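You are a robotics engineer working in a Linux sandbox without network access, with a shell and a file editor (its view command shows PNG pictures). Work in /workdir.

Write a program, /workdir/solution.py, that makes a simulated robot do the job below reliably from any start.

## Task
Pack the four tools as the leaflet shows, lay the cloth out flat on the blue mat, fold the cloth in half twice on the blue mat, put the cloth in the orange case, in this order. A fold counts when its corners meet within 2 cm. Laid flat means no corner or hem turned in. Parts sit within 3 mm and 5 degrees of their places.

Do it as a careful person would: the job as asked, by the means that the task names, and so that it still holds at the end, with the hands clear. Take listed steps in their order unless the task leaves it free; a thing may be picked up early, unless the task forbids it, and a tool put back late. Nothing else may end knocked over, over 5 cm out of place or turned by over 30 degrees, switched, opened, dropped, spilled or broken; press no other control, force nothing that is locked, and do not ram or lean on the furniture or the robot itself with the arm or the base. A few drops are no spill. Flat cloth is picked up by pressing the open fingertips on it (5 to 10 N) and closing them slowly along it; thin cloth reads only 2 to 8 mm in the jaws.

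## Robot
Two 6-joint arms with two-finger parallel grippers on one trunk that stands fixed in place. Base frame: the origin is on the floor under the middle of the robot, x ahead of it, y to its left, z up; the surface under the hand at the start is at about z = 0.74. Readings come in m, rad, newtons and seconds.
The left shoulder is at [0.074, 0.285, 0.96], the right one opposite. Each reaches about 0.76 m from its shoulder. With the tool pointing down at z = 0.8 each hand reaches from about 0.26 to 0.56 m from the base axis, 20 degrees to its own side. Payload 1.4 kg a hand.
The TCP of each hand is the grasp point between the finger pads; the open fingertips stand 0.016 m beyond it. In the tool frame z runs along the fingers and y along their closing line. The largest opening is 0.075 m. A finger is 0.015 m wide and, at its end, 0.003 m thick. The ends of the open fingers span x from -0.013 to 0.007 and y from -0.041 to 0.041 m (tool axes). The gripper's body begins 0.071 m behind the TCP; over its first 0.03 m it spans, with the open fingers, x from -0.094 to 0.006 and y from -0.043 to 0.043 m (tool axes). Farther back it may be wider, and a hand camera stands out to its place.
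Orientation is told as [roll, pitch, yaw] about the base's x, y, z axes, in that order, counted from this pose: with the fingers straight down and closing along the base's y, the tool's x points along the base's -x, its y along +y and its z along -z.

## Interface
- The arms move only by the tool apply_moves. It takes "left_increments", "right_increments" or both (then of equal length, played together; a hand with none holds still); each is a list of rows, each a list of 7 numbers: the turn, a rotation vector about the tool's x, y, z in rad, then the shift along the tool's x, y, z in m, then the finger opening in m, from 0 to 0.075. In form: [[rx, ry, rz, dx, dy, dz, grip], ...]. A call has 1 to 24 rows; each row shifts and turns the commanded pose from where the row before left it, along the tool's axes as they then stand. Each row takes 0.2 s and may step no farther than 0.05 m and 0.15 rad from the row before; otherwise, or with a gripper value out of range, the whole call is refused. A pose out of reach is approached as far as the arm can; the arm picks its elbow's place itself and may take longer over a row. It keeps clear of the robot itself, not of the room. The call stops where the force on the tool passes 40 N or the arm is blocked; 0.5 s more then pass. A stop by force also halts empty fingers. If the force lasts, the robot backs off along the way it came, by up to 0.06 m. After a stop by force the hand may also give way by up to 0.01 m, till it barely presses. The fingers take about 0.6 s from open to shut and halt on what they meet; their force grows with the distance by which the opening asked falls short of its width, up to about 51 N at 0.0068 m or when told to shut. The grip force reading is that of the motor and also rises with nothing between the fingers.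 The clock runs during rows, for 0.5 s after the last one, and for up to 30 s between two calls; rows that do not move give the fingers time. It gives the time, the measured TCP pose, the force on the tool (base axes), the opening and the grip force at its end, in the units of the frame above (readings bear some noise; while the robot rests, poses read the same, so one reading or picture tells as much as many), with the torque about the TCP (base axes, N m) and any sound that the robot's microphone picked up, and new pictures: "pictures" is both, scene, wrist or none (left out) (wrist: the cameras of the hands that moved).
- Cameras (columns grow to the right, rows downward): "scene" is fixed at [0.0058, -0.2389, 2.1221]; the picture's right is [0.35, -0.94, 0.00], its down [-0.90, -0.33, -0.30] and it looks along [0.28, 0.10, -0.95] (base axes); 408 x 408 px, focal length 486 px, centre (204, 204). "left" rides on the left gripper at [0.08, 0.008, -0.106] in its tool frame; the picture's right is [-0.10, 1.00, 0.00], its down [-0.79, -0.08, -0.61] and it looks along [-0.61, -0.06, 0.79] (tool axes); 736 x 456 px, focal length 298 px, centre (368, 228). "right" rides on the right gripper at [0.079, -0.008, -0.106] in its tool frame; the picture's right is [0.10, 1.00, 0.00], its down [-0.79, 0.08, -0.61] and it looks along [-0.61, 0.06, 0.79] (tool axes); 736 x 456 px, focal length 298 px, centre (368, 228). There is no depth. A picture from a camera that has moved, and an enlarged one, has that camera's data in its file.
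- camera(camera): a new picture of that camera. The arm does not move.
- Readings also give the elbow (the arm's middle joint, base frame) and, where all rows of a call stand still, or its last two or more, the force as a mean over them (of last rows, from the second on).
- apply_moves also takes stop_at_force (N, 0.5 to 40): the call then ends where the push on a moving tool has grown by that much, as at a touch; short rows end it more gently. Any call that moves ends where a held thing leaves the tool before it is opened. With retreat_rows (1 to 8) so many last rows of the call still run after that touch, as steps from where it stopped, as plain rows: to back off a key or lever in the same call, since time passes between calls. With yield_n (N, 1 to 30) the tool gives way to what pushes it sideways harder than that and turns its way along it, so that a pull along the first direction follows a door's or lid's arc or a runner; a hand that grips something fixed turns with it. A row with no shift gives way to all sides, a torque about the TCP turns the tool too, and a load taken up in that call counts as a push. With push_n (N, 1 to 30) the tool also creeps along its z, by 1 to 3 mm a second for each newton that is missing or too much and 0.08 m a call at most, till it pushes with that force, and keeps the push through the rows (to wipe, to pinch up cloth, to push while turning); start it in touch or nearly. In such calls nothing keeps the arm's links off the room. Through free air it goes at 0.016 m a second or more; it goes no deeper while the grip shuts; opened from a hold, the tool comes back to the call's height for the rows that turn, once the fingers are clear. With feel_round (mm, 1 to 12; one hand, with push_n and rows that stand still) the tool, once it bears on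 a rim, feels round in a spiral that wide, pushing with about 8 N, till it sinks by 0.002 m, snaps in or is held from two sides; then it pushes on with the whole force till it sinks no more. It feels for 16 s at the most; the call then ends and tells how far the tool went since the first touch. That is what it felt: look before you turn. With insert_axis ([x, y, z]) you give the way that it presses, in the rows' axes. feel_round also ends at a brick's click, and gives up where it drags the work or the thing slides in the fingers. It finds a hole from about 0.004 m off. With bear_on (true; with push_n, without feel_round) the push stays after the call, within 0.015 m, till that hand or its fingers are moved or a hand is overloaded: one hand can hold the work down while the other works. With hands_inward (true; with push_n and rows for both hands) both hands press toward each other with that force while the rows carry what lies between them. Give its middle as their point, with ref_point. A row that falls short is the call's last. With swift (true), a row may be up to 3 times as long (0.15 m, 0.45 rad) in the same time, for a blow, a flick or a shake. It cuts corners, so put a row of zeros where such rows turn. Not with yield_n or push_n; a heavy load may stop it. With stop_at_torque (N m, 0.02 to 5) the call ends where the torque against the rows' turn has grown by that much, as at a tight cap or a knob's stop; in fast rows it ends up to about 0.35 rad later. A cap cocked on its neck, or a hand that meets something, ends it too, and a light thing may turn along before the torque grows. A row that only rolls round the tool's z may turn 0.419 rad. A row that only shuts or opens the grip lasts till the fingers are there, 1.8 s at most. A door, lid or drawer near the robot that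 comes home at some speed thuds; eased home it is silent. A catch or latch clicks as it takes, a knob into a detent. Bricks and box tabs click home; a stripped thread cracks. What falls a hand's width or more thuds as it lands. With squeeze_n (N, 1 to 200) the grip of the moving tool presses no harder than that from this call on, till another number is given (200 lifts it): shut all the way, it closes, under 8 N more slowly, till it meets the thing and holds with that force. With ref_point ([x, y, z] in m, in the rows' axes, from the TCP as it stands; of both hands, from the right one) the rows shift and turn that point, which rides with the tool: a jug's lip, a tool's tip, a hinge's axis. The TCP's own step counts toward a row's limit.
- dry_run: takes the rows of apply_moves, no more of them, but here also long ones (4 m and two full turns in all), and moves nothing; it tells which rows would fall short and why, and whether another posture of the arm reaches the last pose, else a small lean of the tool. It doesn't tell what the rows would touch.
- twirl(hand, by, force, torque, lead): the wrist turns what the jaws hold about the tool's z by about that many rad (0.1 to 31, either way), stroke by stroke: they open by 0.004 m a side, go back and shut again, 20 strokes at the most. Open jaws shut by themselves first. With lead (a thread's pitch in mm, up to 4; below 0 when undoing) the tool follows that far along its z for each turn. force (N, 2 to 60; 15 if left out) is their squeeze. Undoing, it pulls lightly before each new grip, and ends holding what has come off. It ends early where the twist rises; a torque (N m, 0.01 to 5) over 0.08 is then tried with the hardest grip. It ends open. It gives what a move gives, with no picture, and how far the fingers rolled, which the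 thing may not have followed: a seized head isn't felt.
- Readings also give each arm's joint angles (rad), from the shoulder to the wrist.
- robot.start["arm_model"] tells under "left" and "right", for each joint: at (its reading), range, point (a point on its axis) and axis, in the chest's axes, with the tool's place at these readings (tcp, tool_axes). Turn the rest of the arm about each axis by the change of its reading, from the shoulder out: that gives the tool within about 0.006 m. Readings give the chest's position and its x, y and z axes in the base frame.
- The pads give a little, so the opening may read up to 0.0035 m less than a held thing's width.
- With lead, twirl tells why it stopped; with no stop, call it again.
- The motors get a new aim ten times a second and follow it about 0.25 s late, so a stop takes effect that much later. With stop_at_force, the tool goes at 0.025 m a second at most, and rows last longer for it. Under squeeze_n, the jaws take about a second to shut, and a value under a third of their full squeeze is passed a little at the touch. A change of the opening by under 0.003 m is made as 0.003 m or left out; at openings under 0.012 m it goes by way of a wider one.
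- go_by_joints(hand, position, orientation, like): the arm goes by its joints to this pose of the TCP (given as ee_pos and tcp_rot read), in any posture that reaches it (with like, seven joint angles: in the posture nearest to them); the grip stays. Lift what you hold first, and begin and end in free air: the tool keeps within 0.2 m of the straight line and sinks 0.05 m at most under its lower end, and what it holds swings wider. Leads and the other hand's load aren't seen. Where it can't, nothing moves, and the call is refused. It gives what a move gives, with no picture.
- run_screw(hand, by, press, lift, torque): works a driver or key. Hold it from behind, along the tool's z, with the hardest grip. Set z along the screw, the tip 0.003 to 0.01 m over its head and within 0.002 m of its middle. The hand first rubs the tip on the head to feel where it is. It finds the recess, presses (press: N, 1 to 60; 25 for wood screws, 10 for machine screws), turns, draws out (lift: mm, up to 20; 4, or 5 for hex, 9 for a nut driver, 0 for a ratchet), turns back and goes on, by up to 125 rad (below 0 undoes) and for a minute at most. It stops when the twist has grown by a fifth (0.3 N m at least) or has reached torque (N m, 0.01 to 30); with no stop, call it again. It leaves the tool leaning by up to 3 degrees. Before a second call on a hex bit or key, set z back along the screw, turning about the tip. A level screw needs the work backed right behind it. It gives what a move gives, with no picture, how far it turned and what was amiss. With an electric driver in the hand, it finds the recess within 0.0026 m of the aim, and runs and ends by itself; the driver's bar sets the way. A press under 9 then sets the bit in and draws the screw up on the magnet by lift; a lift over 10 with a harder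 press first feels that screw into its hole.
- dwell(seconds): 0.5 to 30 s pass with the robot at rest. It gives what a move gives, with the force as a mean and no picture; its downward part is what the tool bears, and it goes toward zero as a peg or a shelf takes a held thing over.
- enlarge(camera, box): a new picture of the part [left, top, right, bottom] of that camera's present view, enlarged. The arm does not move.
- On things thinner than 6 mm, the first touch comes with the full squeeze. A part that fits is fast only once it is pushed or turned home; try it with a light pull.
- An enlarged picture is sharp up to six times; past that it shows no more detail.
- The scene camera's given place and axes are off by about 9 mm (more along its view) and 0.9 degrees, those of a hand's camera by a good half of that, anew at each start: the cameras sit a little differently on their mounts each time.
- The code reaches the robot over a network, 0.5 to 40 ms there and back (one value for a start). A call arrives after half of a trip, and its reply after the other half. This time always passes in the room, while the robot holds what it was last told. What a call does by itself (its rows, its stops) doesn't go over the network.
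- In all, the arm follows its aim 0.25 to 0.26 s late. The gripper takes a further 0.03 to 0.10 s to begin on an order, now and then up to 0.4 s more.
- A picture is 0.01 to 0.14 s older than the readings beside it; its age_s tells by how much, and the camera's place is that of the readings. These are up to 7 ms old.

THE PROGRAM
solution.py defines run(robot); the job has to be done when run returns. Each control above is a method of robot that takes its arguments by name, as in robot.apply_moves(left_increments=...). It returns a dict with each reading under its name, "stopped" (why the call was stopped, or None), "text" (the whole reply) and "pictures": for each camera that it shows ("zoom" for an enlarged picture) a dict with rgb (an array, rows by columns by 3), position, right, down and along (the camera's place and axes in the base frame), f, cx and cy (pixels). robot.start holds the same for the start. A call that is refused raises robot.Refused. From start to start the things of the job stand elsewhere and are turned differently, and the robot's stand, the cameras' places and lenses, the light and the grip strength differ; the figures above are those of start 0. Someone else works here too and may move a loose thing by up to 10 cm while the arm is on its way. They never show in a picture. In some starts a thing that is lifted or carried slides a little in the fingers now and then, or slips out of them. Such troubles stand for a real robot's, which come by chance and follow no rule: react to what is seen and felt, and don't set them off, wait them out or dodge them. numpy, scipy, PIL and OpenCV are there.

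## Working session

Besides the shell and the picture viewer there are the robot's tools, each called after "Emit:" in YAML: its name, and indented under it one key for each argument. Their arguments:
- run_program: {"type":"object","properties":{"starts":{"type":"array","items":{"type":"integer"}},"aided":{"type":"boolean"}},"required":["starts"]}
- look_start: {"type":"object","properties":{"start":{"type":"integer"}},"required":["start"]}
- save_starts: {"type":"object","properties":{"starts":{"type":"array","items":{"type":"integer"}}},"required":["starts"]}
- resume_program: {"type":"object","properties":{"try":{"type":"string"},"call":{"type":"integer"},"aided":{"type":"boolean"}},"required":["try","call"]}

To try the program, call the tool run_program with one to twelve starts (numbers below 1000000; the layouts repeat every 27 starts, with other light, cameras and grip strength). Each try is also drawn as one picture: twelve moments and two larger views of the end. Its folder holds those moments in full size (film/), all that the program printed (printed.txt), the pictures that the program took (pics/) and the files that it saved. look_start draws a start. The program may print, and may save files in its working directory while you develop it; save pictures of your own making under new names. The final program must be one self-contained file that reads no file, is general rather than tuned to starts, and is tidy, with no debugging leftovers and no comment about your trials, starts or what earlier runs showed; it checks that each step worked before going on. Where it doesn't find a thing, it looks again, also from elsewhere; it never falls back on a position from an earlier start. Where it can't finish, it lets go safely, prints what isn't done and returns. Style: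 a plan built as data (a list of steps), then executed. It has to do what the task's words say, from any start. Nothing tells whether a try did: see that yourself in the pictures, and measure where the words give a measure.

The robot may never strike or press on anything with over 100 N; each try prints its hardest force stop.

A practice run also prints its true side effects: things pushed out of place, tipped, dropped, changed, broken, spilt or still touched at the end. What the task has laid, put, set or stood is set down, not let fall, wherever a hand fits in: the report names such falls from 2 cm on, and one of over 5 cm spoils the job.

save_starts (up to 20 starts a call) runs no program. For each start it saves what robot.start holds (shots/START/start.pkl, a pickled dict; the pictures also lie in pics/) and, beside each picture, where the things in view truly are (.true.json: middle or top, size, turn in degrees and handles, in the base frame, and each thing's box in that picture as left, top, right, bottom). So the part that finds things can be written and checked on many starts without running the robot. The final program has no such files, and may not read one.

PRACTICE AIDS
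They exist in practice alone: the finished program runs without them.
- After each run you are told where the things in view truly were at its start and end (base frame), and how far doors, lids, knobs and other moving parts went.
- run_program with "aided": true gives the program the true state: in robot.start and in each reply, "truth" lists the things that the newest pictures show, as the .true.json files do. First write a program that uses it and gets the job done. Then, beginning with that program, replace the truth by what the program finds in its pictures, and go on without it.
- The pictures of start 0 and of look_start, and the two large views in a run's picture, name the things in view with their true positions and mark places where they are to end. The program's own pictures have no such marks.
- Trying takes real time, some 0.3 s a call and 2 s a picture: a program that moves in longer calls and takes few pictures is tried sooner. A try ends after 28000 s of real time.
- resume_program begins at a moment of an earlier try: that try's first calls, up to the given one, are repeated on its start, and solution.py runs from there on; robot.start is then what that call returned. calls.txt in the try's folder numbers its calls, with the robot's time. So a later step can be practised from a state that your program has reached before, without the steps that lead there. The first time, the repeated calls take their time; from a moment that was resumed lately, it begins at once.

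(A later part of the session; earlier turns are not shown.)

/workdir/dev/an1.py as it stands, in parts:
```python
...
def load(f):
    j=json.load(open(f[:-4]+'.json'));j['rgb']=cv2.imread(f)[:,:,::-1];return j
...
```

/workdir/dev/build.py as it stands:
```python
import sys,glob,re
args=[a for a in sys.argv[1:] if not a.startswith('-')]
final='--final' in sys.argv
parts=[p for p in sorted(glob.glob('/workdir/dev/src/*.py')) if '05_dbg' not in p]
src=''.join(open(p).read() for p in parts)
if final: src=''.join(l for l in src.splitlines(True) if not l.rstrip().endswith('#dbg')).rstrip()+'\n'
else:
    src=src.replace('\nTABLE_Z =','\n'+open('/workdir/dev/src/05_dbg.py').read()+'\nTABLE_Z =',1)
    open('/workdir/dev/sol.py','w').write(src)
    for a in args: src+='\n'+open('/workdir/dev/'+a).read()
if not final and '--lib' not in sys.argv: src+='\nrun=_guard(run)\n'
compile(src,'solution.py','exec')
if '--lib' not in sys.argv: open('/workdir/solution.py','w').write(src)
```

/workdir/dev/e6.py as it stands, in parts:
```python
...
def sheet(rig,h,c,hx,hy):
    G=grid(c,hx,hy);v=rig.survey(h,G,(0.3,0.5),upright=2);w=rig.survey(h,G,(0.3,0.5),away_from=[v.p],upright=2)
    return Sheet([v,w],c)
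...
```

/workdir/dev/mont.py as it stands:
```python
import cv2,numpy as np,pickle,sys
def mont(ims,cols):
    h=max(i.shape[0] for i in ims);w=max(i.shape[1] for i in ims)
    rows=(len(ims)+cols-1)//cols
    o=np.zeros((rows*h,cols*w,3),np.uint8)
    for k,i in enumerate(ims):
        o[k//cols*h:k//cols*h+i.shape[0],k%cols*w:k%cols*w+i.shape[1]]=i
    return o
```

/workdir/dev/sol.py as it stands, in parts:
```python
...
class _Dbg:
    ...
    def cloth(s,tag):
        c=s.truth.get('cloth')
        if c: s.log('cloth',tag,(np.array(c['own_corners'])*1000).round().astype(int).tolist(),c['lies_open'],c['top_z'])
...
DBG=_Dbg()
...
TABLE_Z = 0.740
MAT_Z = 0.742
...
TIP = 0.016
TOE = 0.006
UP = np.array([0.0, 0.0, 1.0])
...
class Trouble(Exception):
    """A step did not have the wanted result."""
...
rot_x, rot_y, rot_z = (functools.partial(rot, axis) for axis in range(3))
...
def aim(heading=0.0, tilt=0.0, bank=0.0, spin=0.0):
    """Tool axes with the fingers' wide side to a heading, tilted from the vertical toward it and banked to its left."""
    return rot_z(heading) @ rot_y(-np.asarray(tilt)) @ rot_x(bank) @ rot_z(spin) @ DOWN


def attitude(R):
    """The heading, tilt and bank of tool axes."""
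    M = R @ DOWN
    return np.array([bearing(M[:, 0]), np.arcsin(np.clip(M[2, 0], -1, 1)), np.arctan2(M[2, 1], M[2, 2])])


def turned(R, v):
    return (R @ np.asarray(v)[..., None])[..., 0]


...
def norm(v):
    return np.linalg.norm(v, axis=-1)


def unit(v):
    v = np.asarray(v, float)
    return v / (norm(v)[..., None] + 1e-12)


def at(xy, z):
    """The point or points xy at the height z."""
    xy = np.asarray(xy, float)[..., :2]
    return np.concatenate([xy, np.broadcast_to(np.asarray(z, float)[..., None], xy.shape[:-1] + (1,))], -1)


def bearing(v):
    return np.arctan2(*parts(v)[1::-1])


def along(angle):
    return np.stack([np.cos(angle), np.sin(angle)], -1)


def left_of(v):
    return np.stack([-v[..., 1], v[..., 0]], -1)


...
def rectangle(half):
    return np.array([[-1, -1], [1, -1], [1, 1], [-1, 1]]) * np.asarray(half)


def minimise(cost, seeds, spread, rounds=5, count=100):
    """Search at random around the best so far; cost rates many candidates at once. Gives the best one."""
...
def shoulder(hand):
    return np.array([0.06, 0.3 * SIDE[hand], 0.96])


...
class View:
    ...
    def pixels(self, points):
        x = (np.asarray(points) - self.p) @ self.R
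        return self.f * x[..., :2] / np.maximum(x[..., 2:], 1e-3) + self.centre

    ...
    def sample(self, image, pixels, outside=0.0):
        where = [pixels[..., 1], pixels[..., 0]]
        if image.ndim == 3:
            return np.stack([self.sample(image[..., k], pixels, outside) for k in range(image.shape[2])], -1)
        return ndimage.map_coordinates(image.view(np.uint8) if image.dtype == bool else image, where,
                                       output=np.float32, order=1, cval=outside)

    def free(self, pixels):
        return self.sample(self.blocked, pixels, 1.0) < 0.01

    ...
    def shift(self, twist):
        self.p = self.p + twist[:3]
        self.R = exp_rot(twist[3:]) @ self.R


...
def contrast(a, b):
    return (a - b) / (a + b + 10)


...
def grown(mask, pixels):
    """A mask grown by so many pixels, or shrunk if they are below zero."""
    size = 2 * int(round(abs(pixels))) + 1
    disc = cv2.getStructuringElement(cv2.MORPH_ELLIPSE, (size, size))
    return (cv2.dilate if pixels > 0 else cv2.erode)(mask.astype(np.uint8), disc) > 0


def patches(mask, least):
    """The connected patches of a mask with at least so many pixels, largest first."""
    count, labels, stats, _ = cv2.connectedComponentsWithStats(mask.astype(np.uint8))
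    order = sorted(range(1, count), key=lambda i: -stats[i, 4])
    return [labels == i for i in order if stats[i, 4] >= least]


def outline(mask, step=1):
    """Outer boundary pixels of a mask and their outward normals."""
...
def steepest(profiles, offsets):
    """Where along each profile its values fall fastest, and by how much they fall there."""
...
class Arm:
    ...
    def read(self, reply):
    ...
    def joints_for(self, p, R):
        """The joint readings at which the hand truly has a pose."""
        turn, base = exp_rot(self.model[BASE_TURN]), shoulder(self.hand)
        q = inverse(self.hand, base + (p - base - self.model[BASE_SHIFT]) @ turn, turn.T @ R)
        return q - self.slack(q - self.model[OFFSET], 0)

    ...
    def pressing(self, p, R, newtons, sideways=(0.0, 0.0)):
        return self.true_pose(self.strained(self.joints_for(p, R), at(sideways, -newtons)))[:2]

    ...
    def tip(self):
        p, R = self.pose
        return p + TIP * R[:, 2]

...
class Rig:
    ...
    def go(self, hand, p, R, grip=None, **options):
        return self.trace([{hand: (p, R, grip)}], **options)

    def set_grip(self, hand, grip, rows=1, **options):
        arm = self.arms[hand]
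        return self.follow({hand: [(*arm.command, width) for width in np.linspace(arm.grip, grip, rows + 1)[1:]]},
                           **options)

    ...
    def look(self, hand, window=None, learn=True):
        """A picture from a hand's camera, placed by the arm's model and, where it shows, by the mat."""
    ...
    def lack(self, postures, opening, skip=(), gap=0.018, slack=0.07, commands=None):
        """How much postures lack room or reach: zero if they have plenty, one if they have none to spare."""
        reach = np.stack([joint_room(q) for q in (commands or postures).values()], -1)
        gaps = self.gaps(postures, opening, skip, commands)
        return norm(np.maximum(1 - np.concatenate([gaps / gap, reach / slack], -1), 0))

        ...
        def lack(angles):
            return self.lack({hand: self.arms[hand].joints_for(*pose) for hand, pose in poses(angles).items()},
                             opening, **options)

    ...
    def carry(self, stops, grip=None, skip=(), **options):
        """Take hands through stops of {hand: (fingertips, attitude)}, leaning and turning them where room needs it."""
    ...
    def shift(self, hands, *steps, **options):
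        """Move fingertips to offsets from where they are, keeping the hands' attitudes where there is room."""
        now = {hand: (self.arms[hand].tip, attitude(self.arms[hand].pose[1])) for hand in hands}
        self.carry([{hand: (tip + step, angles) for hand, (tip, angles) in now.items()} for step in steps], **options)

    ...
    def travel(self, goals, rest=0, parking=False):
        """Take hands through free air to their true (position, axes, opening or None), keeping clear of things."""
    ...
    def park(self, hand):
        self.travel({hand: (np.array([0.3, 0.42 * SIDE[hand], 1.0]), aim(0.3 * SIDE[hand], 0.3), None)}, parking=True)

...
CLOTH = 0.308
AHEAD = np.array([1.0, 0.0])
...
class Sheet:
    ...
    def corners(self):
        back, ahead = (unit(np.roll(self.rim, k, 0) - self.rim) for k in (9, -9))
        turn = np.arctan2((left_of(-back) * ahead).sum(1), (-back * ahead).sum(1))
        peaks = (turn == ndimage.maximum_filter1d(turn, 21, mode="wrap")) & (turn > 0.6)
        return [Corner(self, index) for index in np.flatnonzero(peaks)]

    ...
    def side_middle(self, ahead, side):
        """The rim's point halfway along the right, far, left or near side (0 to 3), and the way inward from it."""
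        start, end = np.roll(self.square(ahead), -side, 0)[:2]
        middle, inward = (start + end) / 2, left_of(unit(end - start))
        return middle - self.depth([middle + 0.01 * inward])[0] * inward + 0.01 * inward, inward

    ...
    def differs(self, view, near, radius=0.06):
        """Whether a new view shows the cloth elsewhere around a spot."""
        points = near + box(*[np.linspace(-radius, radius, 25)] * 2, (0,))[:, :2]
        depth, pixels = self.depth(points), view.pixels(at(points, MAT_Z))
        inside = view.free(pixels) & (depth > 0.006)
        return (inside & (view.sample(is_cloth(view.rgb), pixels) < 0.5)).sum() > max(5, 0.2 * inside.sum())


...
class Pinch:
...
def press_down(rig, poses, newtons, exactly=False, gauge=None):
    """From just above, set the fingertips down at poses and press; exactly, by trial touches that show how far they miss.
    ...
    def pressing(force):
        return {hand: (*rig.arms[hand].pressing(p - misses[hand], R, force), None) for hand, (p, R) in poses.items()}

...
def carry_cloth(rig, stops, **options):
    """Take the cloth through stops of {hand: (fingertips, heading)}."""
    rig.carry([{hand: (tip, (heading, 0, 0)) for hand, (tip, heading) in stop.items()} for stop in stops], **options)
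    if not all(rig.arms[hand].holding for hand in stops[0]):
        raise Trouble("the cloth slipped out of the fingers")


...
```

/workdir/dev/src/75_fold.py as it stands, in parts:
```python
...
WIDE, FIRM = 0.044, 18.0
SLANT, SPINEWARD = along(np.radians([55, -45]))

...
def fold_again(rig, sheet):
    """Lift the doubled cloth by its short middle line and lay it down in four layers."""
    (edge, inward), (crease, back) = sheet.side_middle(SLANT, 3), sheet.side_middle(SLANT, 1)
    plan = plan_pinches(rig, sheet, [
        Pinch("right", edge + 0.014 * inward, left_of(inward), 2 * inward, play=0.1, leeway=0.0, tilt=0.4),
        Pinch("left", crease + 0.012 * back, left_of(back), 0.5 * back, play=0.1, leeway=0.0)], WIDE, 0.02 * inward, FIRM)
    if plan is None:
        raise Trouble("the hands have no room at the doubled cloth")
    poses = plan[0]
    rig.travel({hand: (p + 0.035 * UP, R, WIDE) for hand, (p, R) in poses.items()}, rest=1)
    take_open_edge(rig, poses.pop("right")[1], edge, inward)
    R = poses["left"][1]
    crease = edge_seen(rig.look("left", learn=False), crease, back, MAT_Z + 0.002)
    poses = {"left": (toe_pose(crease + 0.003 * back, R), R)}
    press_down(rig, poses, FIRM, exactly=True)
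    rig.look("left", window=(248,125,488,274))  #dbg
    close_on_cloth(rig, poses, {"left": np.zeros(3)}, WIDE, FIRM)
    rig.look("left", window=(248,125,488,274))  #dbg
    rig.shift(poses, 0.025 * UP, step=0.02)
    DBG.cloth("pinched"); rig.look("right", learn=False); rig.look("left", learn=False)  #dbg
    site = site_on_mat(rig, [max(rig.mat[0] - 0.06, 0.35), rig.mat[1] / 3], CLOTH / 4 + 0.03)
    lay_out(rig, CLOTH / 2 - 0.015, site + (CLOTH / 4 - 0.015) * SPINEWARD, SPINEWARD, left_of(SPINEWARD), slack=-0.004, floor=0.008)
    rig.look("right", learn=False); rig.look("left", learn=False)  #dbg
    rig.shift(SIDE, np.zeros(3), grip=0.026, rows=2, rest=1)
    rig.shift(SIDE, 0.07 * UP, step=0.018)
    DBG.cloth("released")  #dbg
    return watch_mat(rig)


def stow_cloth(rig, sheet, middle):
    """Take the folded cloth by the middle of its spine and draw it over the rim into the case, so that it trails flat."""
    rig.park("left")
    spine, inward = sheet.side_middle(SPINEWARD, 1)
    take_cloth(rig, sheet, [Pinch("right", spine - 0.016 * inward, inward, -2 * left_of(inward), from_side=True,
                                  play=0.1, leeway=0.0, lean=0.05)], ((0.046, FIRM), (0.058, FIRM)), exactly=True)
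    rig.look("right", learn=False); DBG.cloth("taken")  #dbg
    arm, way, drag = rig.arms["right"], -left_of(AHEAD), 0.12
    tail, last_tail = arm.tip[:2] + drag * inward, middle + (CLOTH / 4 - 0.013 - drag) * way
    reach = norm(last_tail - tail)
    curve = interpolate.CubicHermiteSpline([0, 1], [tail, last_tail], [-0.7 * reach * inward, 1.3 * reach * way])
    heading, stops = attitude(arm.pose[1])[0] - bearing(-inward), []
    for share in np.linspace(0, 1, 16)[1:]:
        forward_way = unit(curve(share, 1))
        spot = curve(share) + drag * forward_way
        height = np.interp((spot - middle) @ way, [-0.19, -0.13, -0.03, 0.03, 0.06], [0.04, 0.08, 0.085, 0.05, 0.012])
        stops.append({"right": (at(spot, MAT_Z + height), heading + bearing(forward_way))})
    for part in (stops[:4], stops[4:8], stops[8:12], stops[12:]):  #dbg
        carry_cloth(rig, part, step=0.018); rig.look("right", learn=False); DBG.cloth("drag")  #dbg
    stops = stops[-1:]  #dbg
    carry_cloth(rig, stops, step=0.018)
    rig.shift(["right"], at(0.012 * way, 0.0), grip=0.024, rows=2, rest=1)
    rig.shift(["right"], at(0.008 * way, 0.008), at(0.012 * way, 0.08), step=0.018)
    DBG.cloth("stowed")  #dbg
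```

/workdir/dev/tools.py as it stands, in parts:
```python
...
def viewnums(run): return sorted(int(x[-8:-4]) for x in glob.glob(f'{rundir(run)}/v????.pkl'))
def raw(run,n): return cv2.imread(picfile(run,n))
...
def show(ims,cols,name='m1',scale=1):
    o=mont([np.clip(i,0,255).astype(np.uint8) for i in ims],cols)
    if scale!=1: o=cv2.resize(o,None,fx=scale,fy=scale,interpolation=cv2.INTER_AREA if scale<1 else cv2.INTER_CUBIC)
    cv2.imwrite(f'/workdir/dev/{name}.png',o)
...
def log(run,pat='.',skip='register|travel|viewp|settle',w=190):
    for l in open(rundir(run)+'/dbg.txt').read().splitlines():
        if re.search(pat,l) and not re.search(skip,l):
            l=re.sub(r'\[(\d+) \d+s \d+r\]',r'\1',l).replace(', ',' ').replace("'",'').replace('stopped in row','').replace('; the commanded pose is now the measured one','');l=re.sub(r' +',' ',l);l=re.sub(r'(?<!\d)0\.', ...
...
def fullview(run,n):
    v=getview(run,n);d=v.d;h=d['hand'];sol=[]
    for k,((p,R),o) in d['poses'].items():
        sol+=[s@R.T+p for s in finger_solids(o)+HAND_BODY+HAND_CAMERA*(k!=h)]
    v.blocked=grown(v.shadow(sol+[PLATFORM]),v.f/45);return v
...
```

View /workdir/dev/m1.png

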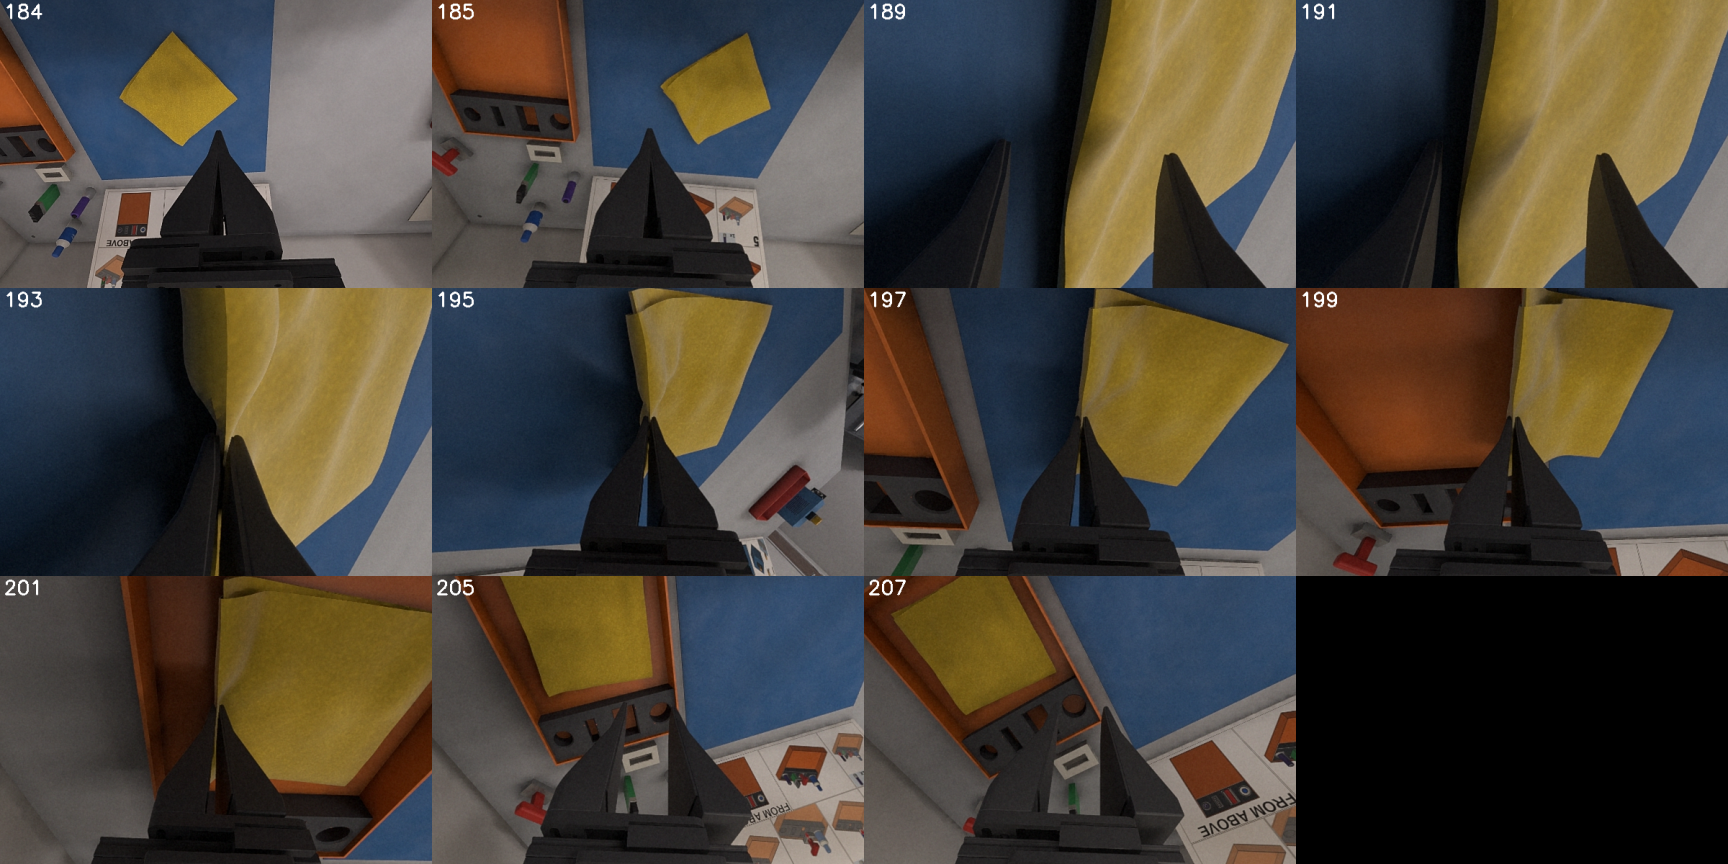

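```bash
cd /workdir/dev; cp -r src src_042; python - <<'E'
s=open('src/75_fold.py').read()
i=s.index('def stow_cloth')
s=s[:i]+'''def take_spine(rig, sheet, width=0.034, bank=0.9):
    """Bank the right hand, push its lower finger along the mat to the folded cloth's spine, and shut it there."""
    def pose(angles, inside, height=0.0):
        R = aim(*parts(angles))
        lower_tip = turned(R, np.array([0.0, 0.0, TIP]) - np.sign(R[..., 2, 1:2]) * [0.0, width / 2 + 0.0035, 0.0])
        return at(spine + inside * inward, MAT_Z + height) - lower_tip + TOE * np.abs(R[..., 2, :1]) * UP, R

    def cost(angles):
        postures = np.array([arm.joints_for(*pose(angles, *where)) for where in ((-0.015, 0.03), (0.012, 0.0))])
        return (norm((angles - wanted) / [0.5, 0.3, 0.5]) ** 2
                + 6 * rig.lack({"right": postures}, width, gap=0.014, slack=0.05).max(0) ** 2)

    arm, (spine, inward) = rig.arms["right"], sheet.side_middle(SPINEWARD, 1)
    wanted = np.array([bearing(-left_of(inward)), 0.0, bank])
    angles = minimise(cost, [wanted], 0.2)
    DBG.log("scoop", np.round(np.degrees(angles - wanted)), round(cost(angles), 2))  #dbg
    rig.travel({"right": (*pose(angles, -0.015, 0.035), width)}, rest=1)
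    if sheet.differs(rig.look("right", learn=False), spine):
        raise Trouble("the cloth has been moved")
    press_down(rig, {"right": pose(angles, -0.012)}, 2.5)
    inside = 0.012
    for _ in range(3):
        rig.go("right", *arm.pressing(*pose(angles, inside), 2.5, 2.0 * inward), step=0.007, rest=1)
        short = (pose(angles, 0.004)[0] - arm.pose[0])[:2] @ inward
        DBG.log("slid", round(short, 4))  #dbg
        if short < 0.004:
            break
        inside += min(short, 0.012)
    rig.look("right", window=(248,125,488,274))  #dbg
    rig.set_grip("right", 0.0, rest=2)
    rig.carry([{"right": (arm.tip + at(0.008 * inward, 0.025), (angles[0], 0, 0.3))}], step=0.02, rest=1)
    if not arm.holding:
        raise Trouble("the folded cloth could not be pinched")
    return inward


def stow_cloth(rig, sheet, middle):
    """Draw the folded cloth by its spine over the rim into the case, so low that it trails flat."""
    rig.park("left")
    inward = take_spine(rig, sheet)
    rig.look("right", learn=False); DBG.cloth("taken")  #dbg
    arm, way, drag = rig.arms["right"], -left_of(AHEAD), 0.12
    tail, last_tail = arm.tip[:2] + drag * inward, middle + (CLOTH / 4 - 0.01 - drag) * way
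    reach = norm(last_tail - tail)
    curve = interpolate.CubicHermiteSpline([0, 1], [tail, last_tail], [-0.7 * reach * inward, 1.3 * reach * way])
    heading, stops = attitude(arm.pose[1])[0] - bearing(-inward), []
    for share in np.linspace(0, 1, 16)[1:]:
        forward_way = unit(curve(share, 1))
        spot = curve(share) + drag * forward_way
        height = np.interp((spot - middle) @ way, [-0.19, -0.13, -0.03, 0.03, 0.06], [0.04, 0.07, 0.075, 0.045, 0.012])
        stops.append({"right": (at(spot, MAT_Z + height), heading + bearing(forward_way))})
    carry_cloth(rig, stops, step=0.018)
    rig.shift(["right"], np.zeros(3), grip=0.03, rows=2, rest=1)
    rig.shift(["right"], 0.08 * UP, step=0.018)
    DBG.cloth("stowed")  #dbg
'''
s=s.replace("np.radians([55, -45])","np.radians([55, -55])").replace("0.35), rig.mat[1] / 3], CLOTH / 4 + 0.03)","0.35), 0.02 + 0.7 * rig.mat[1]], CLOTH / 4 + 0.03)")
open('src/75_fold.py','w').write(s)
E
python build.py --lib >/dev/null; python - <<'E'
from tools import *
r='007_start23'
N=viewnums(r);print(N)
ims=[raw(r,n) for n in N if n in(30,31,32,33,34,35,36,78,80,82,84,86,88,90,92,94,96,98,99)]
print(len(ims),[i.shape for i in ims])
E
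python - <<'E'
import json
T=json.load(open('/workdir/shots/23/pics/000_scene.true.json')) if 0 else None
import glob;f=glob.glob('/workdir/shots/23/**/*.true.json',recursive=True);print(f)
for t in json.load(open([x for x in f if 'scene' in x][0])) : print(t)
E
```

```text
[1, 2, 5, 7, 9, 11, 13, 15, 18, 20, 22, 24, 26, 28, 30, 32, 34, 36, 57, 58, 60, 61, 63, 64, 66, 67, 70, 72, 74, 77, 78, 80, 81, 83, 84, 86, 87, 89, 90, 92, 93, 95, 96, 98, 99, 101, 102]
13 [(456, 736, 3), (456, 736, 3), (456, 736, 3), (456, 736, 3), (456, 736, 3), (456, 736, 3), (456, 736, 3), (456, 736, 3), (456, 736, 3), (456, 736, 3), (456, 736, 3), (456, 736, 3), (456, 736, 3)]
['/workdir/shots/23/pics/000_scene.true.json', '/workdir/shots/23/pics/000_right.true.json', '/workdir/shots/23/pics/000_left.true.json']
time_s
things
```

```bash
cd /workdir/dev; python - <<'E'
from tools import *
r='007_start23'
for t in json.load(open('/workdir/shots/23/pics/000_scene.true.json'))['things']: print(t)
ims=[]
for n in (32,34,78,81,84,87,90,93,96,99,101,102):
    i=raw(r,n).copy();cv2.putText(i,str(n),(5,25),0,0.9,(255,255,255),2);ims.append(i)
show(ims,3,scale=0.85)
E
```

```text
{'name': 'screen spray', 'centre': [0.633, -0.362, 0.793], 'size': [0.034, 0.034, 0.106], 'yaw': 127.0, 'tilt': 0, 'foot_top_z': [0.74, 0.846], 'box': [165, 143, 176, 169]}
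{'name': 'module puller', 'centre': [0.416, -0.48, 0.772], 'size': [0.032, 0.06, 0.064], 'yaw': -17.0, 'tilt': 0, 'foot_top_z': [0.74, 0.804], 'box': [232, 147, 246, 166]}
{'name': 'dusting brush', 'centre': [0.629, -0.458, 0.785], 'size': [0.041, 0.013, 0.09], 'yaw': 120.0, 'tilt': 0, 'foot_top_z': [0.74, 0.829], 'box': [181, 129, 185, 154]}
{'name': 'pocket torch', 'centre': [0.555, -0.366, 0.782], 'size': [0.026, 0.026, 0.084], 'yaw': 77.0, 'tilt': 0, 'foot_top_z': [0.74, 0.824], 'box': [187, 154, 192, 174]}
{'name': 'cloth', 'centre': [0.424, 0.349, 0.757], 'corners': [[0.296, 0.376, 0.742], [0.375, 0.289, 0.753], [0.516, 0.288, 0.747], [0.553, 0.45, 0.741]], 'top_z': 0.805, 'own_corners': [[0.296, 0.376, 0.742], [0.36, 0.335, 0.741], [0.488, 0.299, 0.741], [0.553, 0.45, 0.741]], 'lies_open': 0.32, 'box': [65, 313, 160, 374]}
{'name': 'blue mat', 'top': [0.36, 0.01, 0.742], 'size': [0.41, 0.4], 'yaw': -90.0}
{'name': 'orange case', 'top': [0.288, -0.325, 0.744], 'size': [0.204, 0.204], 'yaw': -90.0}
{'name': 'service case', 'centre': [0.325, -0.325, 0.758], 'size': [0.212, 0.286, 0.036], 'yaw': -90.0, 'tilt': 0, 'foot_top_z': [0.74, 0.776], 'box': [229, 165, 295, 231]}
{'name': 'brush holder', 'centre': [0.52, -0.295, 0.749], 'size': [0.068, 0.044, 0.018], 'yaw': -90.0, 'tilt': 0, 'foot_top_z': [0.74, 0.758], 'box': [181, 176, 198, 195]}
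```

View /workdir/dev/m1.png

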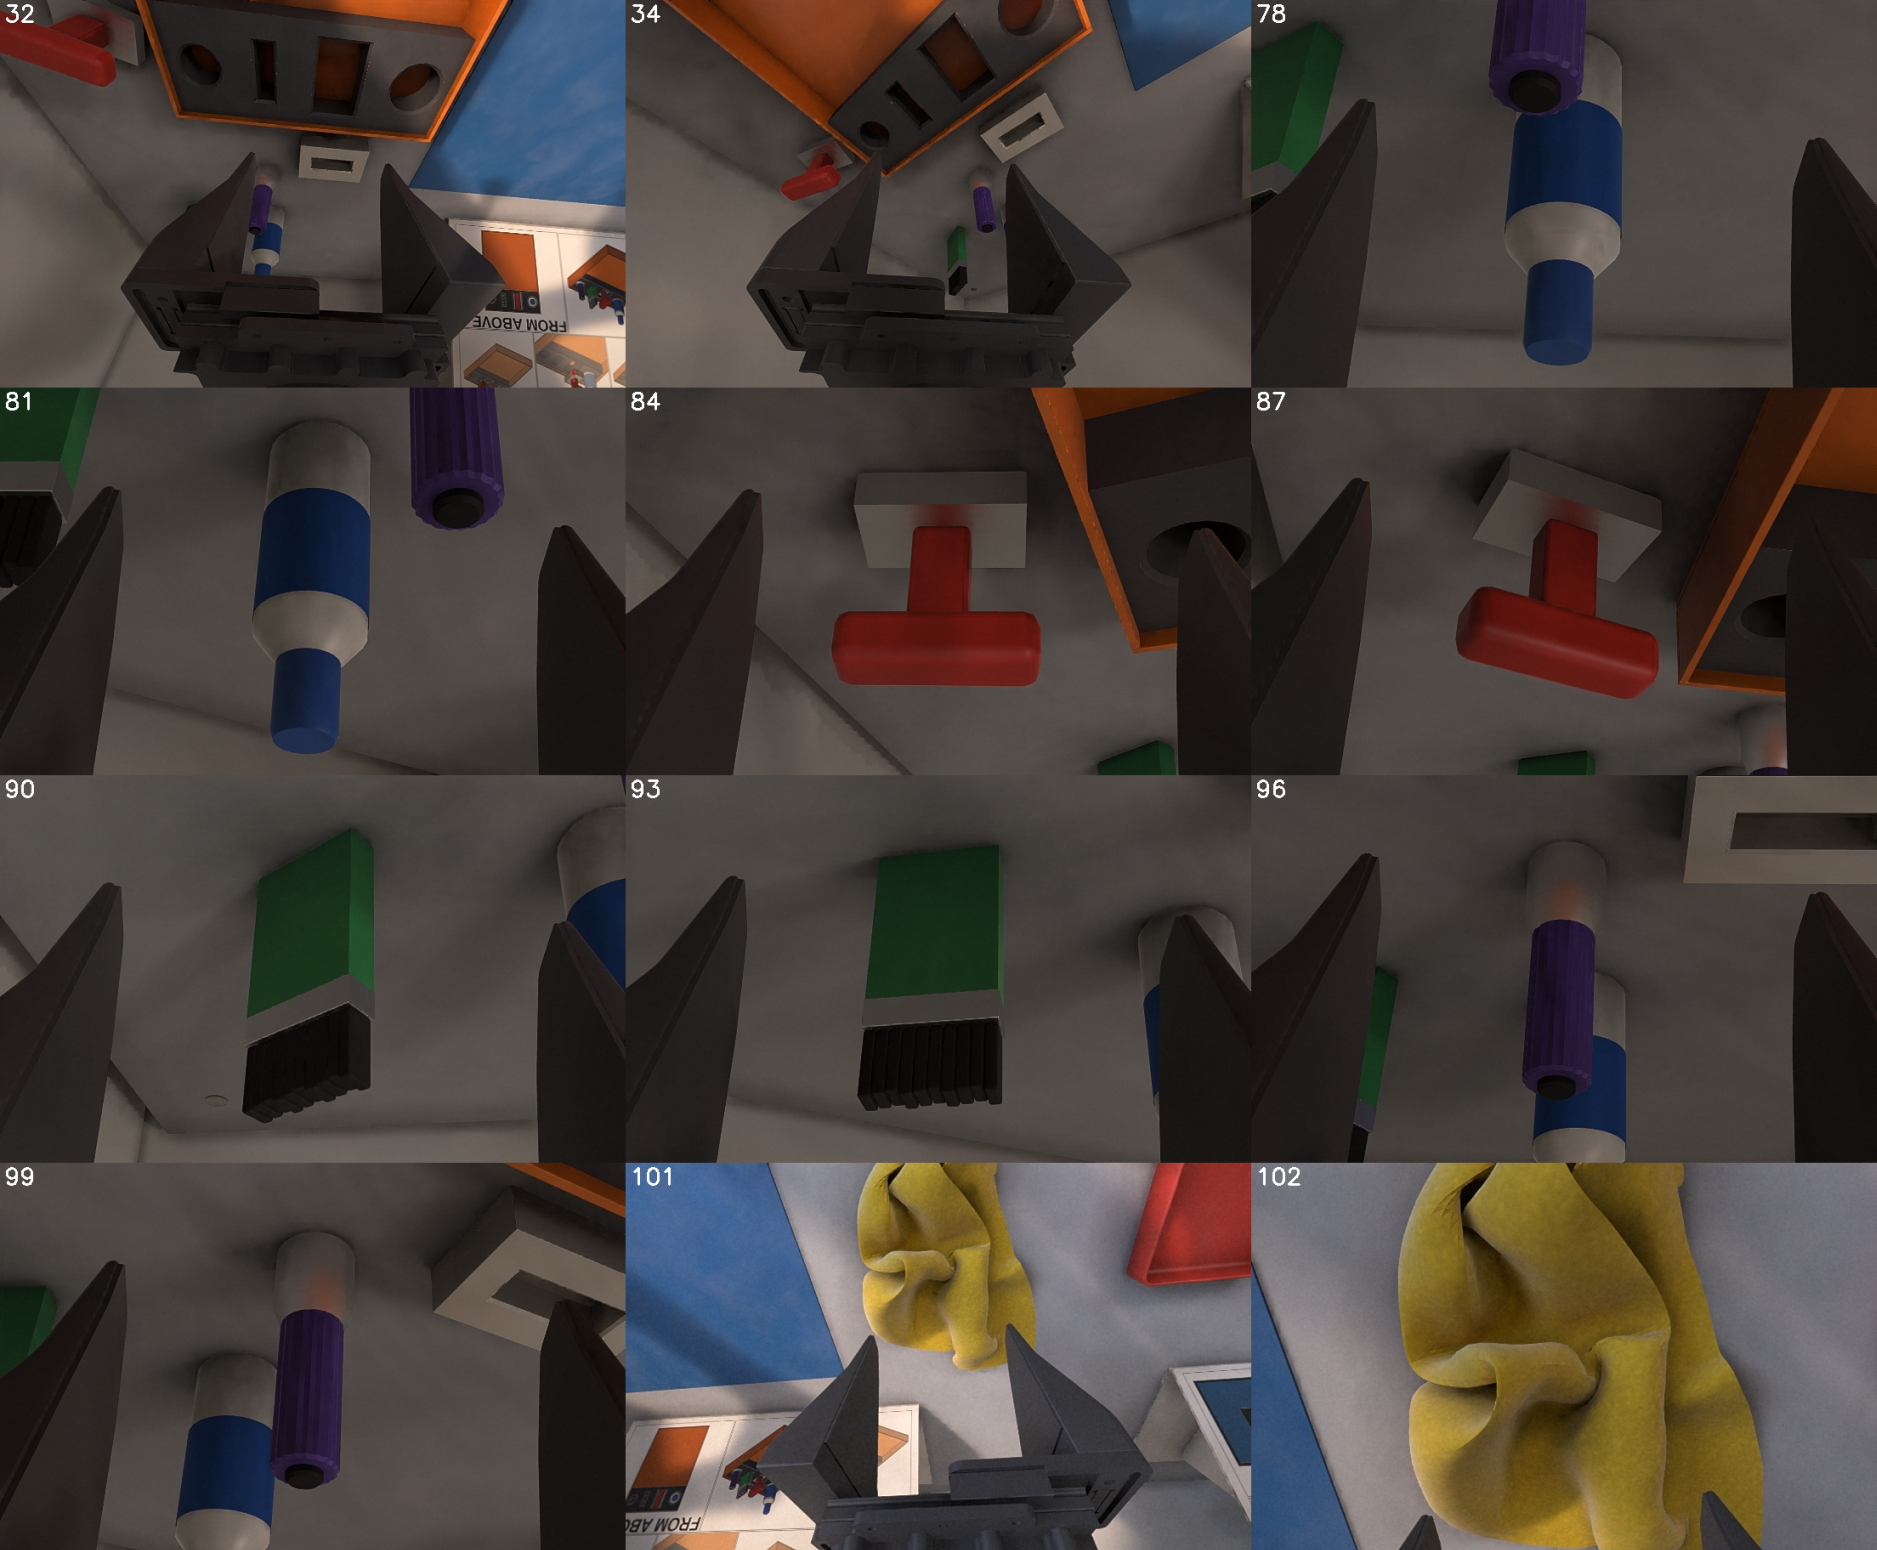

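```bash
cd /workdir/dev; python - <<'E'
from tools import *
names=['screen spray','module puller','dusting brush','pocket torch']
for n in range(27):
    T={}
    for f in glob.glob(f'/workdir/shots/{n}/pics/*.true.json'):
        for t in json.load(open(f))['things']: T[t['name']]=t
    m=np.array(T['blue mat']['top'][:2])
    print(n,m,*[f"{k[-5:]} {np.round((np.array(T[k]['centre'][:2])-m)*1000).astype(int).tolist()} r{norm(np.array(T[k]['centre'][:2])-shoulder('right')[:2]):.2f}" if k in T else '--' for k in names],T.get('service case',{}).get('yaw'))
d=pickle.load(open('/workdir/runs/007_start23/v0084.pkl','rb'));print(d.keys(),d['f'],d['mat'])
E
cat mock.py
```

```text
0 [0.41 0.01] spray [255, -359] r0.61 uller [162, -476] r0.54 brush [256, -412] r0.61 torch [241, -289] r0.59 -90.0
1 [0.41 0.06] spray [246, -297] r0.60 uller [173, -406] r0.53 brush [221, -470] r0.58 torch [249, -426] r0.60 -90.0
2 [0.41 0.06] spray [222, -253] r0.58 uller [34, -503] r0.41 brush [290, -406] r0.64 torch [223, -364] r0.57 -90.0
3 [0.36 0.11] spray [319, -485] r0.62 uller [54, -535] r0.38 brush [167, -496] r0.47 torch [290, -241] r0.61 -90.0
4 [ 0.41 -0.04] spray [19, -538] r0.46 uller [192, -391] r0.56 brush [226, -186] r0.58 torch [246, -304] r0.60 -90.0
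5 [0.36 0.11] spray [260, -377] r0.56 uller [161, -491] r0.47 brush [217, -225] r0.55 torch [162, -236] r0.49 -90.0
6 [0.41 0.01] spray [161, -498] r0.54 uller [339, -363] r0.69 brush [188, -434] r0.55 torch [-34, -501] r0.37 -90.0
7 [0.36 0.06] spray [356, -258] r0.66 uller [200, -497] r0.52 brush [152, -401] r0.45 torch [174, -236] r0.49 -90.0
8 [ 0.36 -0.04] spray [194, -464] r0.53 uller [257, -366] r0.57 brush [222, -312] r0.52 torch [203, -225] r0.50 -90.0
9 [0.36 0.11] spray [223, -388] r0.52 uller [72, -508] r0.38 brush [354, -322] r0.66 torch [240, -293] r0.55 -90.0
10 [ 0.41 -0.04] spray [229, -422] r0.60 uller [171, -501] r0.57 brush [176, -246] r0.53 torch [148, -422] r0.52 -90.0
11 [0.41 0.11] spray [161, -407] r0.51 uller [278, -351] r0.63 brush [79, -532] r0.45 torch [198, -463] r0.55 -90.0
12 [0.36 0.06] spray [250, -523] r0.57 uller [335, -405] r0.64 brush [227, -360] r0.53 torch [185, -422] r0.49 -90.0
13 [0.41 0.01] spray [307, -475] r0.68 uller [307, -394] r0.66 brush [217, -176] r0.58 torch [61, -496] r0.45 -90.0
14 [0.36 0.01] spray [227, -242] r0.53 uller [250, -457] r0.57 brush [35, -537] r0.40 torch [163, -401] r0.47 -90.0
15 [0.36 0.01] spray [54, -532] r0.42 uller [357, -394] r0.66 brush [146, -409] r0.46 torch [151, -237] r0.46 -90.0
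16 [0.41 0.01] spray [327, -303] r0.68 uller [225, -446] r0.59 brush [36, -518] r0.44 torch [221, -230] r0.58 -90.0
17 [0.36 0.06] spray [310, -243] r0.62 uller [277, -521] r0.60 brush [154, -228] r0.47 torch [180, -545] r0.51 -90.0
18 [0.46 0.06] spray [228, -303] r0.63 uller [259, -506] r0.67 brush [24, -501] r0.45 torch [294, -315] r0.70 -90.0
19 [ 0.36 -0.09] spray [156, -223] r0.46 uller [310, -361] r0.63 brush [268, -526] r0.65 torch [261, -269] r0.56 -90.0
20 [0.41 0.01] spray [247, -343] r0.60 uller [189, -430] r0.55 -- torch [158, -371] r0.51 -90.0
21 [0.46 0.06] spray [217, -251] r0.63 uller [311, -422] r0.71 brush [51, -524] r0.48 torch [264, -327] r0.66 -90.0
22 [ 0.36 -0.09] spray [174, -512] r0.56 uller [268, -456] r0.62 brush [204, -367] r0.53 torch [246, -309] r0.55 -90.0
23 [0.36 0.01] spray [273, -372] r0.58 uller [56, -490] r0.40 brush [269, -468] r0.59 torch [195, -376] r0.50 -90.0
24 [0.36 0.06] spray [191, -447] r0.50 uller [265, -298] r0.57 brush [304, -407] r0.61 torch [94, -539] r0.43 -90.0
25 [ 0.36 -0.04] spray [369, -360] r0.68 uller [176, -500] r0.53 brush [225, -344] r0.53 torch [236, -250] r0.54 -90.0
26 [0.36 0.01] spray [174, -437] r0.49 uller [255, -285] r0.56 brush [251, -479] r0.58 torch [255, -419] r0.57 -90.0
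dict_keys(['hand', 'n', 'p', 'R', 'f', 'centre', 'gain', 'mat', 'truth', 'pose', 'lens', 'opening', 'q', 'model', 'poses']) 995.8 [0.36 0.01 0.  ]
"""Kinematic stand-in: perfect tracking, flat-shaded pictures. Only for catching slips in the code."""
import sys,os,pickle,glob,json,runpy,time,copy
import numpy as np,cv2
from scipy.spatial.transform import Rotation
import sol as S
def truths(n):
    T={}
    for f in glob.glob(f'/workdir/shots/{n}/pics/*.true.json'):
        j=json.load(open(f));j=j if isinstance(j,list) else j.get('things',j)
        for x in j: T[x['name']]=x
    m=T['blue mat']['top']
    T.setdefault('case leaflet',dict(name='case leaflet',centre=[m[0]+0.34,m[1],0.87],yaw=-90))
    T.setdefault('service case',dict(name='service case',centre=[m[0]-0.035,m[1]-0.335,0.758],yaw=-90))
    return T
class Refused(Exception): pass
class Mock:
    Refused=Refused
    def __init__(s,n,aided=True):
        s.start=pickle.load(open(f'/workdir/shots/{n}/start.pkl','rb'));s.T=truths(n);s.t=0;s.aided=aided
        s.arm={h:S.Arm(h,s.start) for h in S.SIDE};s.cmd={h:s.arm[h].reading for h in S.SIDE};s.w={h:0.075 for h in S.SIDE};s.extra=None
        if aided: s.start['truth']=list(s.T.values())
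    def pose(s,h):
        p,R=s.cmd[h];a=s.arm[h]
        if len(getattr(s,'held',{}))==2 and s.w['left']==s.w['right']==0:
            d=s.cmd[S.OTHER[h]][0]-p;p=p+S.unit(d)*max(S.norm(d)-0.29,0)/2
        q=S.inverse(h,p,R)
        q0=q;f=0
        for _ in range(12):
            tp,tR,pts,ax=a.true_pose(q);tip=tp+0.016*tR[:,2];low=tip[2]-0.006*abs(tR[2,0])
            if f==0 and low>=0.7418: break
            J=np.cross(ax,tip-pts)[:,2];f=f+0.7*(0.742-low)/(J*J/S.STIFFNESS).sum();q=q+0.7*(q0+J/S.STIFFNESS*f-q)
        return S.forward(h,q)[:2]
    def reply(s):
        r=dict(stopped=None,time_s=s.t,text='',pictures={})
        if s.aided: r['truth']=list(s.T.values())
        for h in s.cmd:
            p,R=s.pose(h);q=S.inverse(h,p,R)
            r.update({h+'_ee_pos':list(p),h+'_tcp_rot':list(Rotation.from_matrix(R@S.DOWN).as_euler('xyz')),h+'_contact_force':[0,0,0],h+'_opening':max(s.w[h],0.002),h+'_grip_force':0,h+'_wrist_torque':[0,0,0],h+'_joint angles':list(np.insert(q,2,0))})
        return r
    def apply_moves(s,left_increments=None,right_increments=None,**k):
        if left_increments and right_increments: assert len(left_increments)==len(right_increments)
        f=3 if k.get('swift') else 1
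        for h,rows in(('left',left_increments),('right',right_increments)):
            if rows is None: continue
            assert 1<=len(rows)<=24;json.dumps(rows);json.dumps(k)
            for r in rows:
                assert S.norm(np.array(r[:3]))<=0.15*f and S.norm(np.array(r[3:6]))<=0.05*f and 0<=r[6]<=0.075,r
                p,R=s.cmd[h];s.cmd[h]=(p+R@r[3:6],R@S.exp_rot(r[:3]));s.w[h]=r[6]
                if S.joint_room(S.inverse(h,*s.cmd[h]))<-0.01: print('MOCK: out of reach',h,np.round(s.cmd[h][0],3))
        s.cloth()
        s.t+=0.5+0.2*len(left_increments or right_increments)
        return s.reply()
    def cloth(s):
        r=s.reply();[a.read(r) for a in s.arm.values()];tip={h:s.arm[h].tip for h in S.SIDE};st=s.__dict__.setdefault('held',{})
        if 'cloth' not in s.T or os.environ.get('RECT'): return
        def put(c): s.T['cloth']=dict(s.T['cloth'],own_corners=S.at(np.array(c),0.744).tolist())
        C=np.array(s.T['cloth']['own_corners'])[:,:2];gone=[h for h in st if s.w[h]>0]
        for h in S.SIDE:
            if s.w[h]==0 and tip[h][2]<0.76 and h not in st: st[h]=[tip[h],0]
            if h in st: st[h][1]=max(st[h][1],tip[h][2]);s.top=max(getattr(s,'top',0),tip[h][2])
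        if list(st)==['left'] and s.w['left']==0 and st['left'][1]>1.1 and tip['left'][2]<0.8: put(tip['left'][:2]+[[0,0],[-0.03,-0.27],[-0.1,-0.31],[-0.14,-0.24]]) if not getattr(s,'drawn',0) else 0;s.drawn=1
        if len(st)==2 and 0.002<s.w['left']<0.005: pass
        if s.w["left"]==s.w["right"]==0.07 and tip['left'][2]<0.75: put((C.min(0)+C.max(0))/2+S.rectangle([0.154,0.154]))
        if gone:
            mid=sum(tip[h] for h in gone)[:2]/len(gone);d=mid-sum(st[h][0] for h in gone)[:2]/len(gone);lo,hi=C.min(0),C.max(0);c=(lo+hi)/2
            ln=S.unit((tip['left']-tip['right'])[:2]);rect=lambda m,w,hf:put(S.place([*m,S.bearing(w)],S.rectangle(hf)))
            if gone==['right'] and 'left' in st and st['left'][1]>1.1 and st['right'][1]>0.9:
                put([tip['left'][:2],tip['right'][:2],*[(tip['left']+tip['right'])[:2]/2+[0.2,e] for e in(0,0.001)]]);del st['right'];return
            if len(gone)==2 and st['left'][1]>1.0: put(mid+S.rectangle([0.145,0.154])+[0.135 if mid[0]<0.4 else -0.135,0])
            elif len(gone)==2 and st['left'][1]<0.8: pass
            elif len(gone)==2 and st['left'][1]>0.9: w=-S.left_of(ln);rect(mid-0.065*w,w,[0.077,0.154 if S.norm(tip['left']-tip['right'])>0.2 else 0.077])
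            elif gone==['right'] and st['right'][1]>0.79: put(np.array(s.T['service case']['centre'][:2])+[-0.037,0]+S.rectangle([0.075,0.075]))
            st.clear()
    def go_by_joints(s,hand,position,orientation,like=None):
        s.cmd[hand]=(np.array(position),Rotation.from_euler('xyz',orientation).as_matrix()@S.DOWN);return s.reply()
    def dry_run(s,**k): json.dumps(k);return dict(text='ok')
    def dwell(s,seconds): s.t+=seconds;return s.reply()
    def render(s,h,win=None):
        if h=='scene': return s.start['pictures']['scene']
        a=s.arm[h];a.read(s.reply());p,R,_=a.camera(a.q,a.travel);f,cx,cy=297.6,368,228
        if win is not None: k=736/(win[2]-win[0]);f,cx,cy=f*k,(cx-win[0])*k,(cy-win[1])*k
        pic=dict(rgb=np.full((456,736,3),150,np.uint8),f=f,cx=cx,cy=cy,position=p,right=R[:,0],down=R[:,1],along=R[:,2]);v=S.View(pic,1.0);im=pic['rgb']
        im[v.shadow([S.at(S.rectangle(S.MAT_HALF)+s.T['blue mat']['top'][:2],S.MAT_Z)])]=(40,90,160)
        if 'cloth' in s.T: im[v.shadow([np.array(s.T['cloth']['own_corners'])])]=(200,180,40)
        if s.w[h]==0 and 0.76<a.tip[2]<0.78: im[v.shadow([S.at(a.tip[:2]+S.rectangle([0.03,0.03]),S.MAT_Z)])]=(40,90,160)
        if s.extra: s.extra(v,im)
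        im[v.shadow(a.solids(False))]=50
        return pic
    def camera(s,camera): return dict(pictures={camera:s.render(camera)})
    def enlarge(s,camera,box): return dict(pictures={'zoom':s.render(camera,box)})
def mock_of(n):
    if ':' not in n: return Mock(int(n))
    r,c=n.split(':');m=Mock(int(r.split('start')[1]));st=pickle.load(open(f'/workdir/runs/{r}/state{int(c):04d}.pkl','rb'));m.T.update(st['truth'])
    for h,d in st['arms'].items(): m.cmd[h]=d['command'];m.w[h]=d['grip'];m.arm[h].model=d['model'];m.start[h+'_ee_pos']=d['reading'][0]
    if os.environ.get('RECT'): x0,x1,y0,y1=map(float,os.environ['RECT'].split(','));m.T['cloth']=dict(m.T['cloth'],own_corners=[[x0,y0,.744],[x1,y0,.744],[x1,y1,.744],[x0,y1,.744]])
    if m.T['cloth']['lies_open']<0.35 and not os.environ.get('RECT'): m.T['cloth']=dict(m.T['cloth'],own_corners=S.at(S.place([*m.T['cloth']['centre'][:2],-0.785],S.rectangle([0.076,0.076])),0.744).tolist())
    m.start['time_s']=m.t=st.get('t',0);m.start['truth']=list(m.T.values());return m
if __name__=='__main__':
    os.makedirs('/tmp/mock',exist_ok=True);os.chdir('/tmp/mock')
    for n in sys.argv[1:]:
        for f in glob.glob('/tmp/mock/*'): os.remove(f)
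        t=time.time();m=mock_of(n);runpy.run_path('/workdir/solution.py')['run'](m);print(n,'sim',round(m.t),'cpu',round(time.time()-t))
```

```bash
cd /workdir/dev; cat > t6.py <<'E'
from tools import *
def prism(hx,hy,lo,hi,top=None):
    ring=rectangle((hx,hy)) if hy else hx*along(np.linspace(0,2*np.pi,24,endpoint=False))
    return np.vstack([at(ring,lo),at(ring*(top or 1),hi)])
def beyond(px,corners):
    hull=cv2.convexHull(corners.astype(np.float32),returnPoints=False)[:,0];hull=corners[hull]
    n=-left_of(unit(np.roll(hull,-1,0)-hull));return (px@n.T-(hull*n).sum(1)).max(1)
def sd(v,px,layers,p,R):
    h=((v.p-p)@R)[2];d=np.full(len(px),1e3)
    for s,c in sorted(layers,key=lambda l:-abs(np.clip(h,l[0][:,2].min(),l[0][:,2].max())-h)):
        b=beyond(px,v.pixels(s@R.T+p));d=np.minimum(d,b) if c else np.maximum(d,-b)
    return d
def ch(rgb): return np.moveaxis(rgb,-1,0)
def blue(x): r,g,b=ch(x);return (contrast(b,r)>0.25)&(contrast(b,g)>0.17)&(g>r)
def red(x): r,g,b=ch(x);return (contrast(r,g)>0.36)&(g-b<0.1*(r-b))
def green(x): r,g,b=ch(x);return (contrast(g,r)>0.17)&(contrast(g,b)>0.12)
def purple(x): r,g,b=ch(x);return (contrast(b,g)>0.16)&(contrast(r,g)>0.04)&(b>r)
def border(v,test,w):
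    m=sum(patches(test(v.rgb)&~v.blocked,60),np.zeros(v.blocked.shape,int));P,Nn=outline(m,2);o=np.arange(-3,3.1,0.5)
    L=P[:,None]+o[:,None]*Nn[:,None];s,_=steepest(v.sample(v.rgb,L)@np.array(w,float),o)
    return (P+s[:,None]*Nn)[v.free(L).all(1)]
M={'screen spray':(blue,(-1,0,1),[17,25,65,82,9,106,1.0],lambda r,a,b,c,rc,t,_:[(prism(r,0,a,b),1),(prism(r,0,b,c,rc/r),0),(prism(rc,0,c,t),1)],(77,78,80,81)),
 'module puller':(red,(1,-1,0),[6,8,12,46,8,30,64],lambda sx,sy,a,b,bx,by,t:[(prism(sx,sy,a,b),1),(prism(bx,by,b,t),1)],(83,84,86,87)),
 'dusting brush':(green,(-1,1,0),[20,6,55],lambda x,y,t:[(prism(x,y,0,t),1),(prism(.0205,.0065,t,t+.01),0)],(89,90,92,93)),
 'pocket torch':(purple,(0,-1,1),[10.5,22,81],lambda r,a,t:[(prism(r,0,a,t),1)],(95,96,98,99))}
if __name__=='__main__':
  ims=[]
  for name,(test,w,x0,mk,ns) in M.items():
    V=[fullview('007_start23',n) for n in ns];T=V[0].d['truth'][name];t0=np.r_[np.array(T['centre'][:2])*1000,T['yaw']]
    f=lambda x,v,b:sd(v,b,mk(*x[3:]/1000),at(x[:2]/1000,TABLE_Z),rot_z(np.radians(x[2])))
    x=np.r_[t0,x0];B=[border(v,test,w) for v in V];B=[b[np.abs(f(x,v,b))<v.f/40] for v,b in zip(V,B)]
    for sc in (4,1.5): x=optimize.least_squares(lambda x:np.concatenate([f(x,v,b) for v,b in zip(V,B)]+[(x-np.r_[t0,x0])*0.1]),x,loss='cauchy',f_scale=sc,diff_step=None).x
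    print(name,x[:3]-t0,x[3:],[np.median(np.abs(f(x,v,b))).round(2) for v,b in zip(V,B)])
    for v,b in list(zip(V,B))[1::2]:
        g=np.indices(v.size).reshape(2,-1).T.astype(float);m=(f(x,v,g)<0).reshape(v.size).T;im=np.clip(v.rgb[...,::-1]*2,0,255).copy();im[m&~grown(m,-1)]=255
        ims.append(im[:,200:560])
  show(ims,4)
E
python t6.py
```

```text
screen spray [ 1.272 -0.027 -7.431] [ 17.432  28.682  66.782  81.237   9.439 104.913   1.   ] [0.44, 0.49, 0.45, 0.44]
module puller [-4.634  1.504 -1.261] [ 0.     8.888 13.68  47.565  2.714 28.935 68.687] [0.55, 0.77, 0.38, 0.65]
dusting brush [-0.605 -0.803 -0.672] [20.298  5.072 58.263] [0.26, 0.41, 0.35, 0.52]
pocket torch [-3.742 -1.989  2.487] [ 9.766 32.907 81.85 ] [1.46, 0.37, 0.5, 0.23]
```

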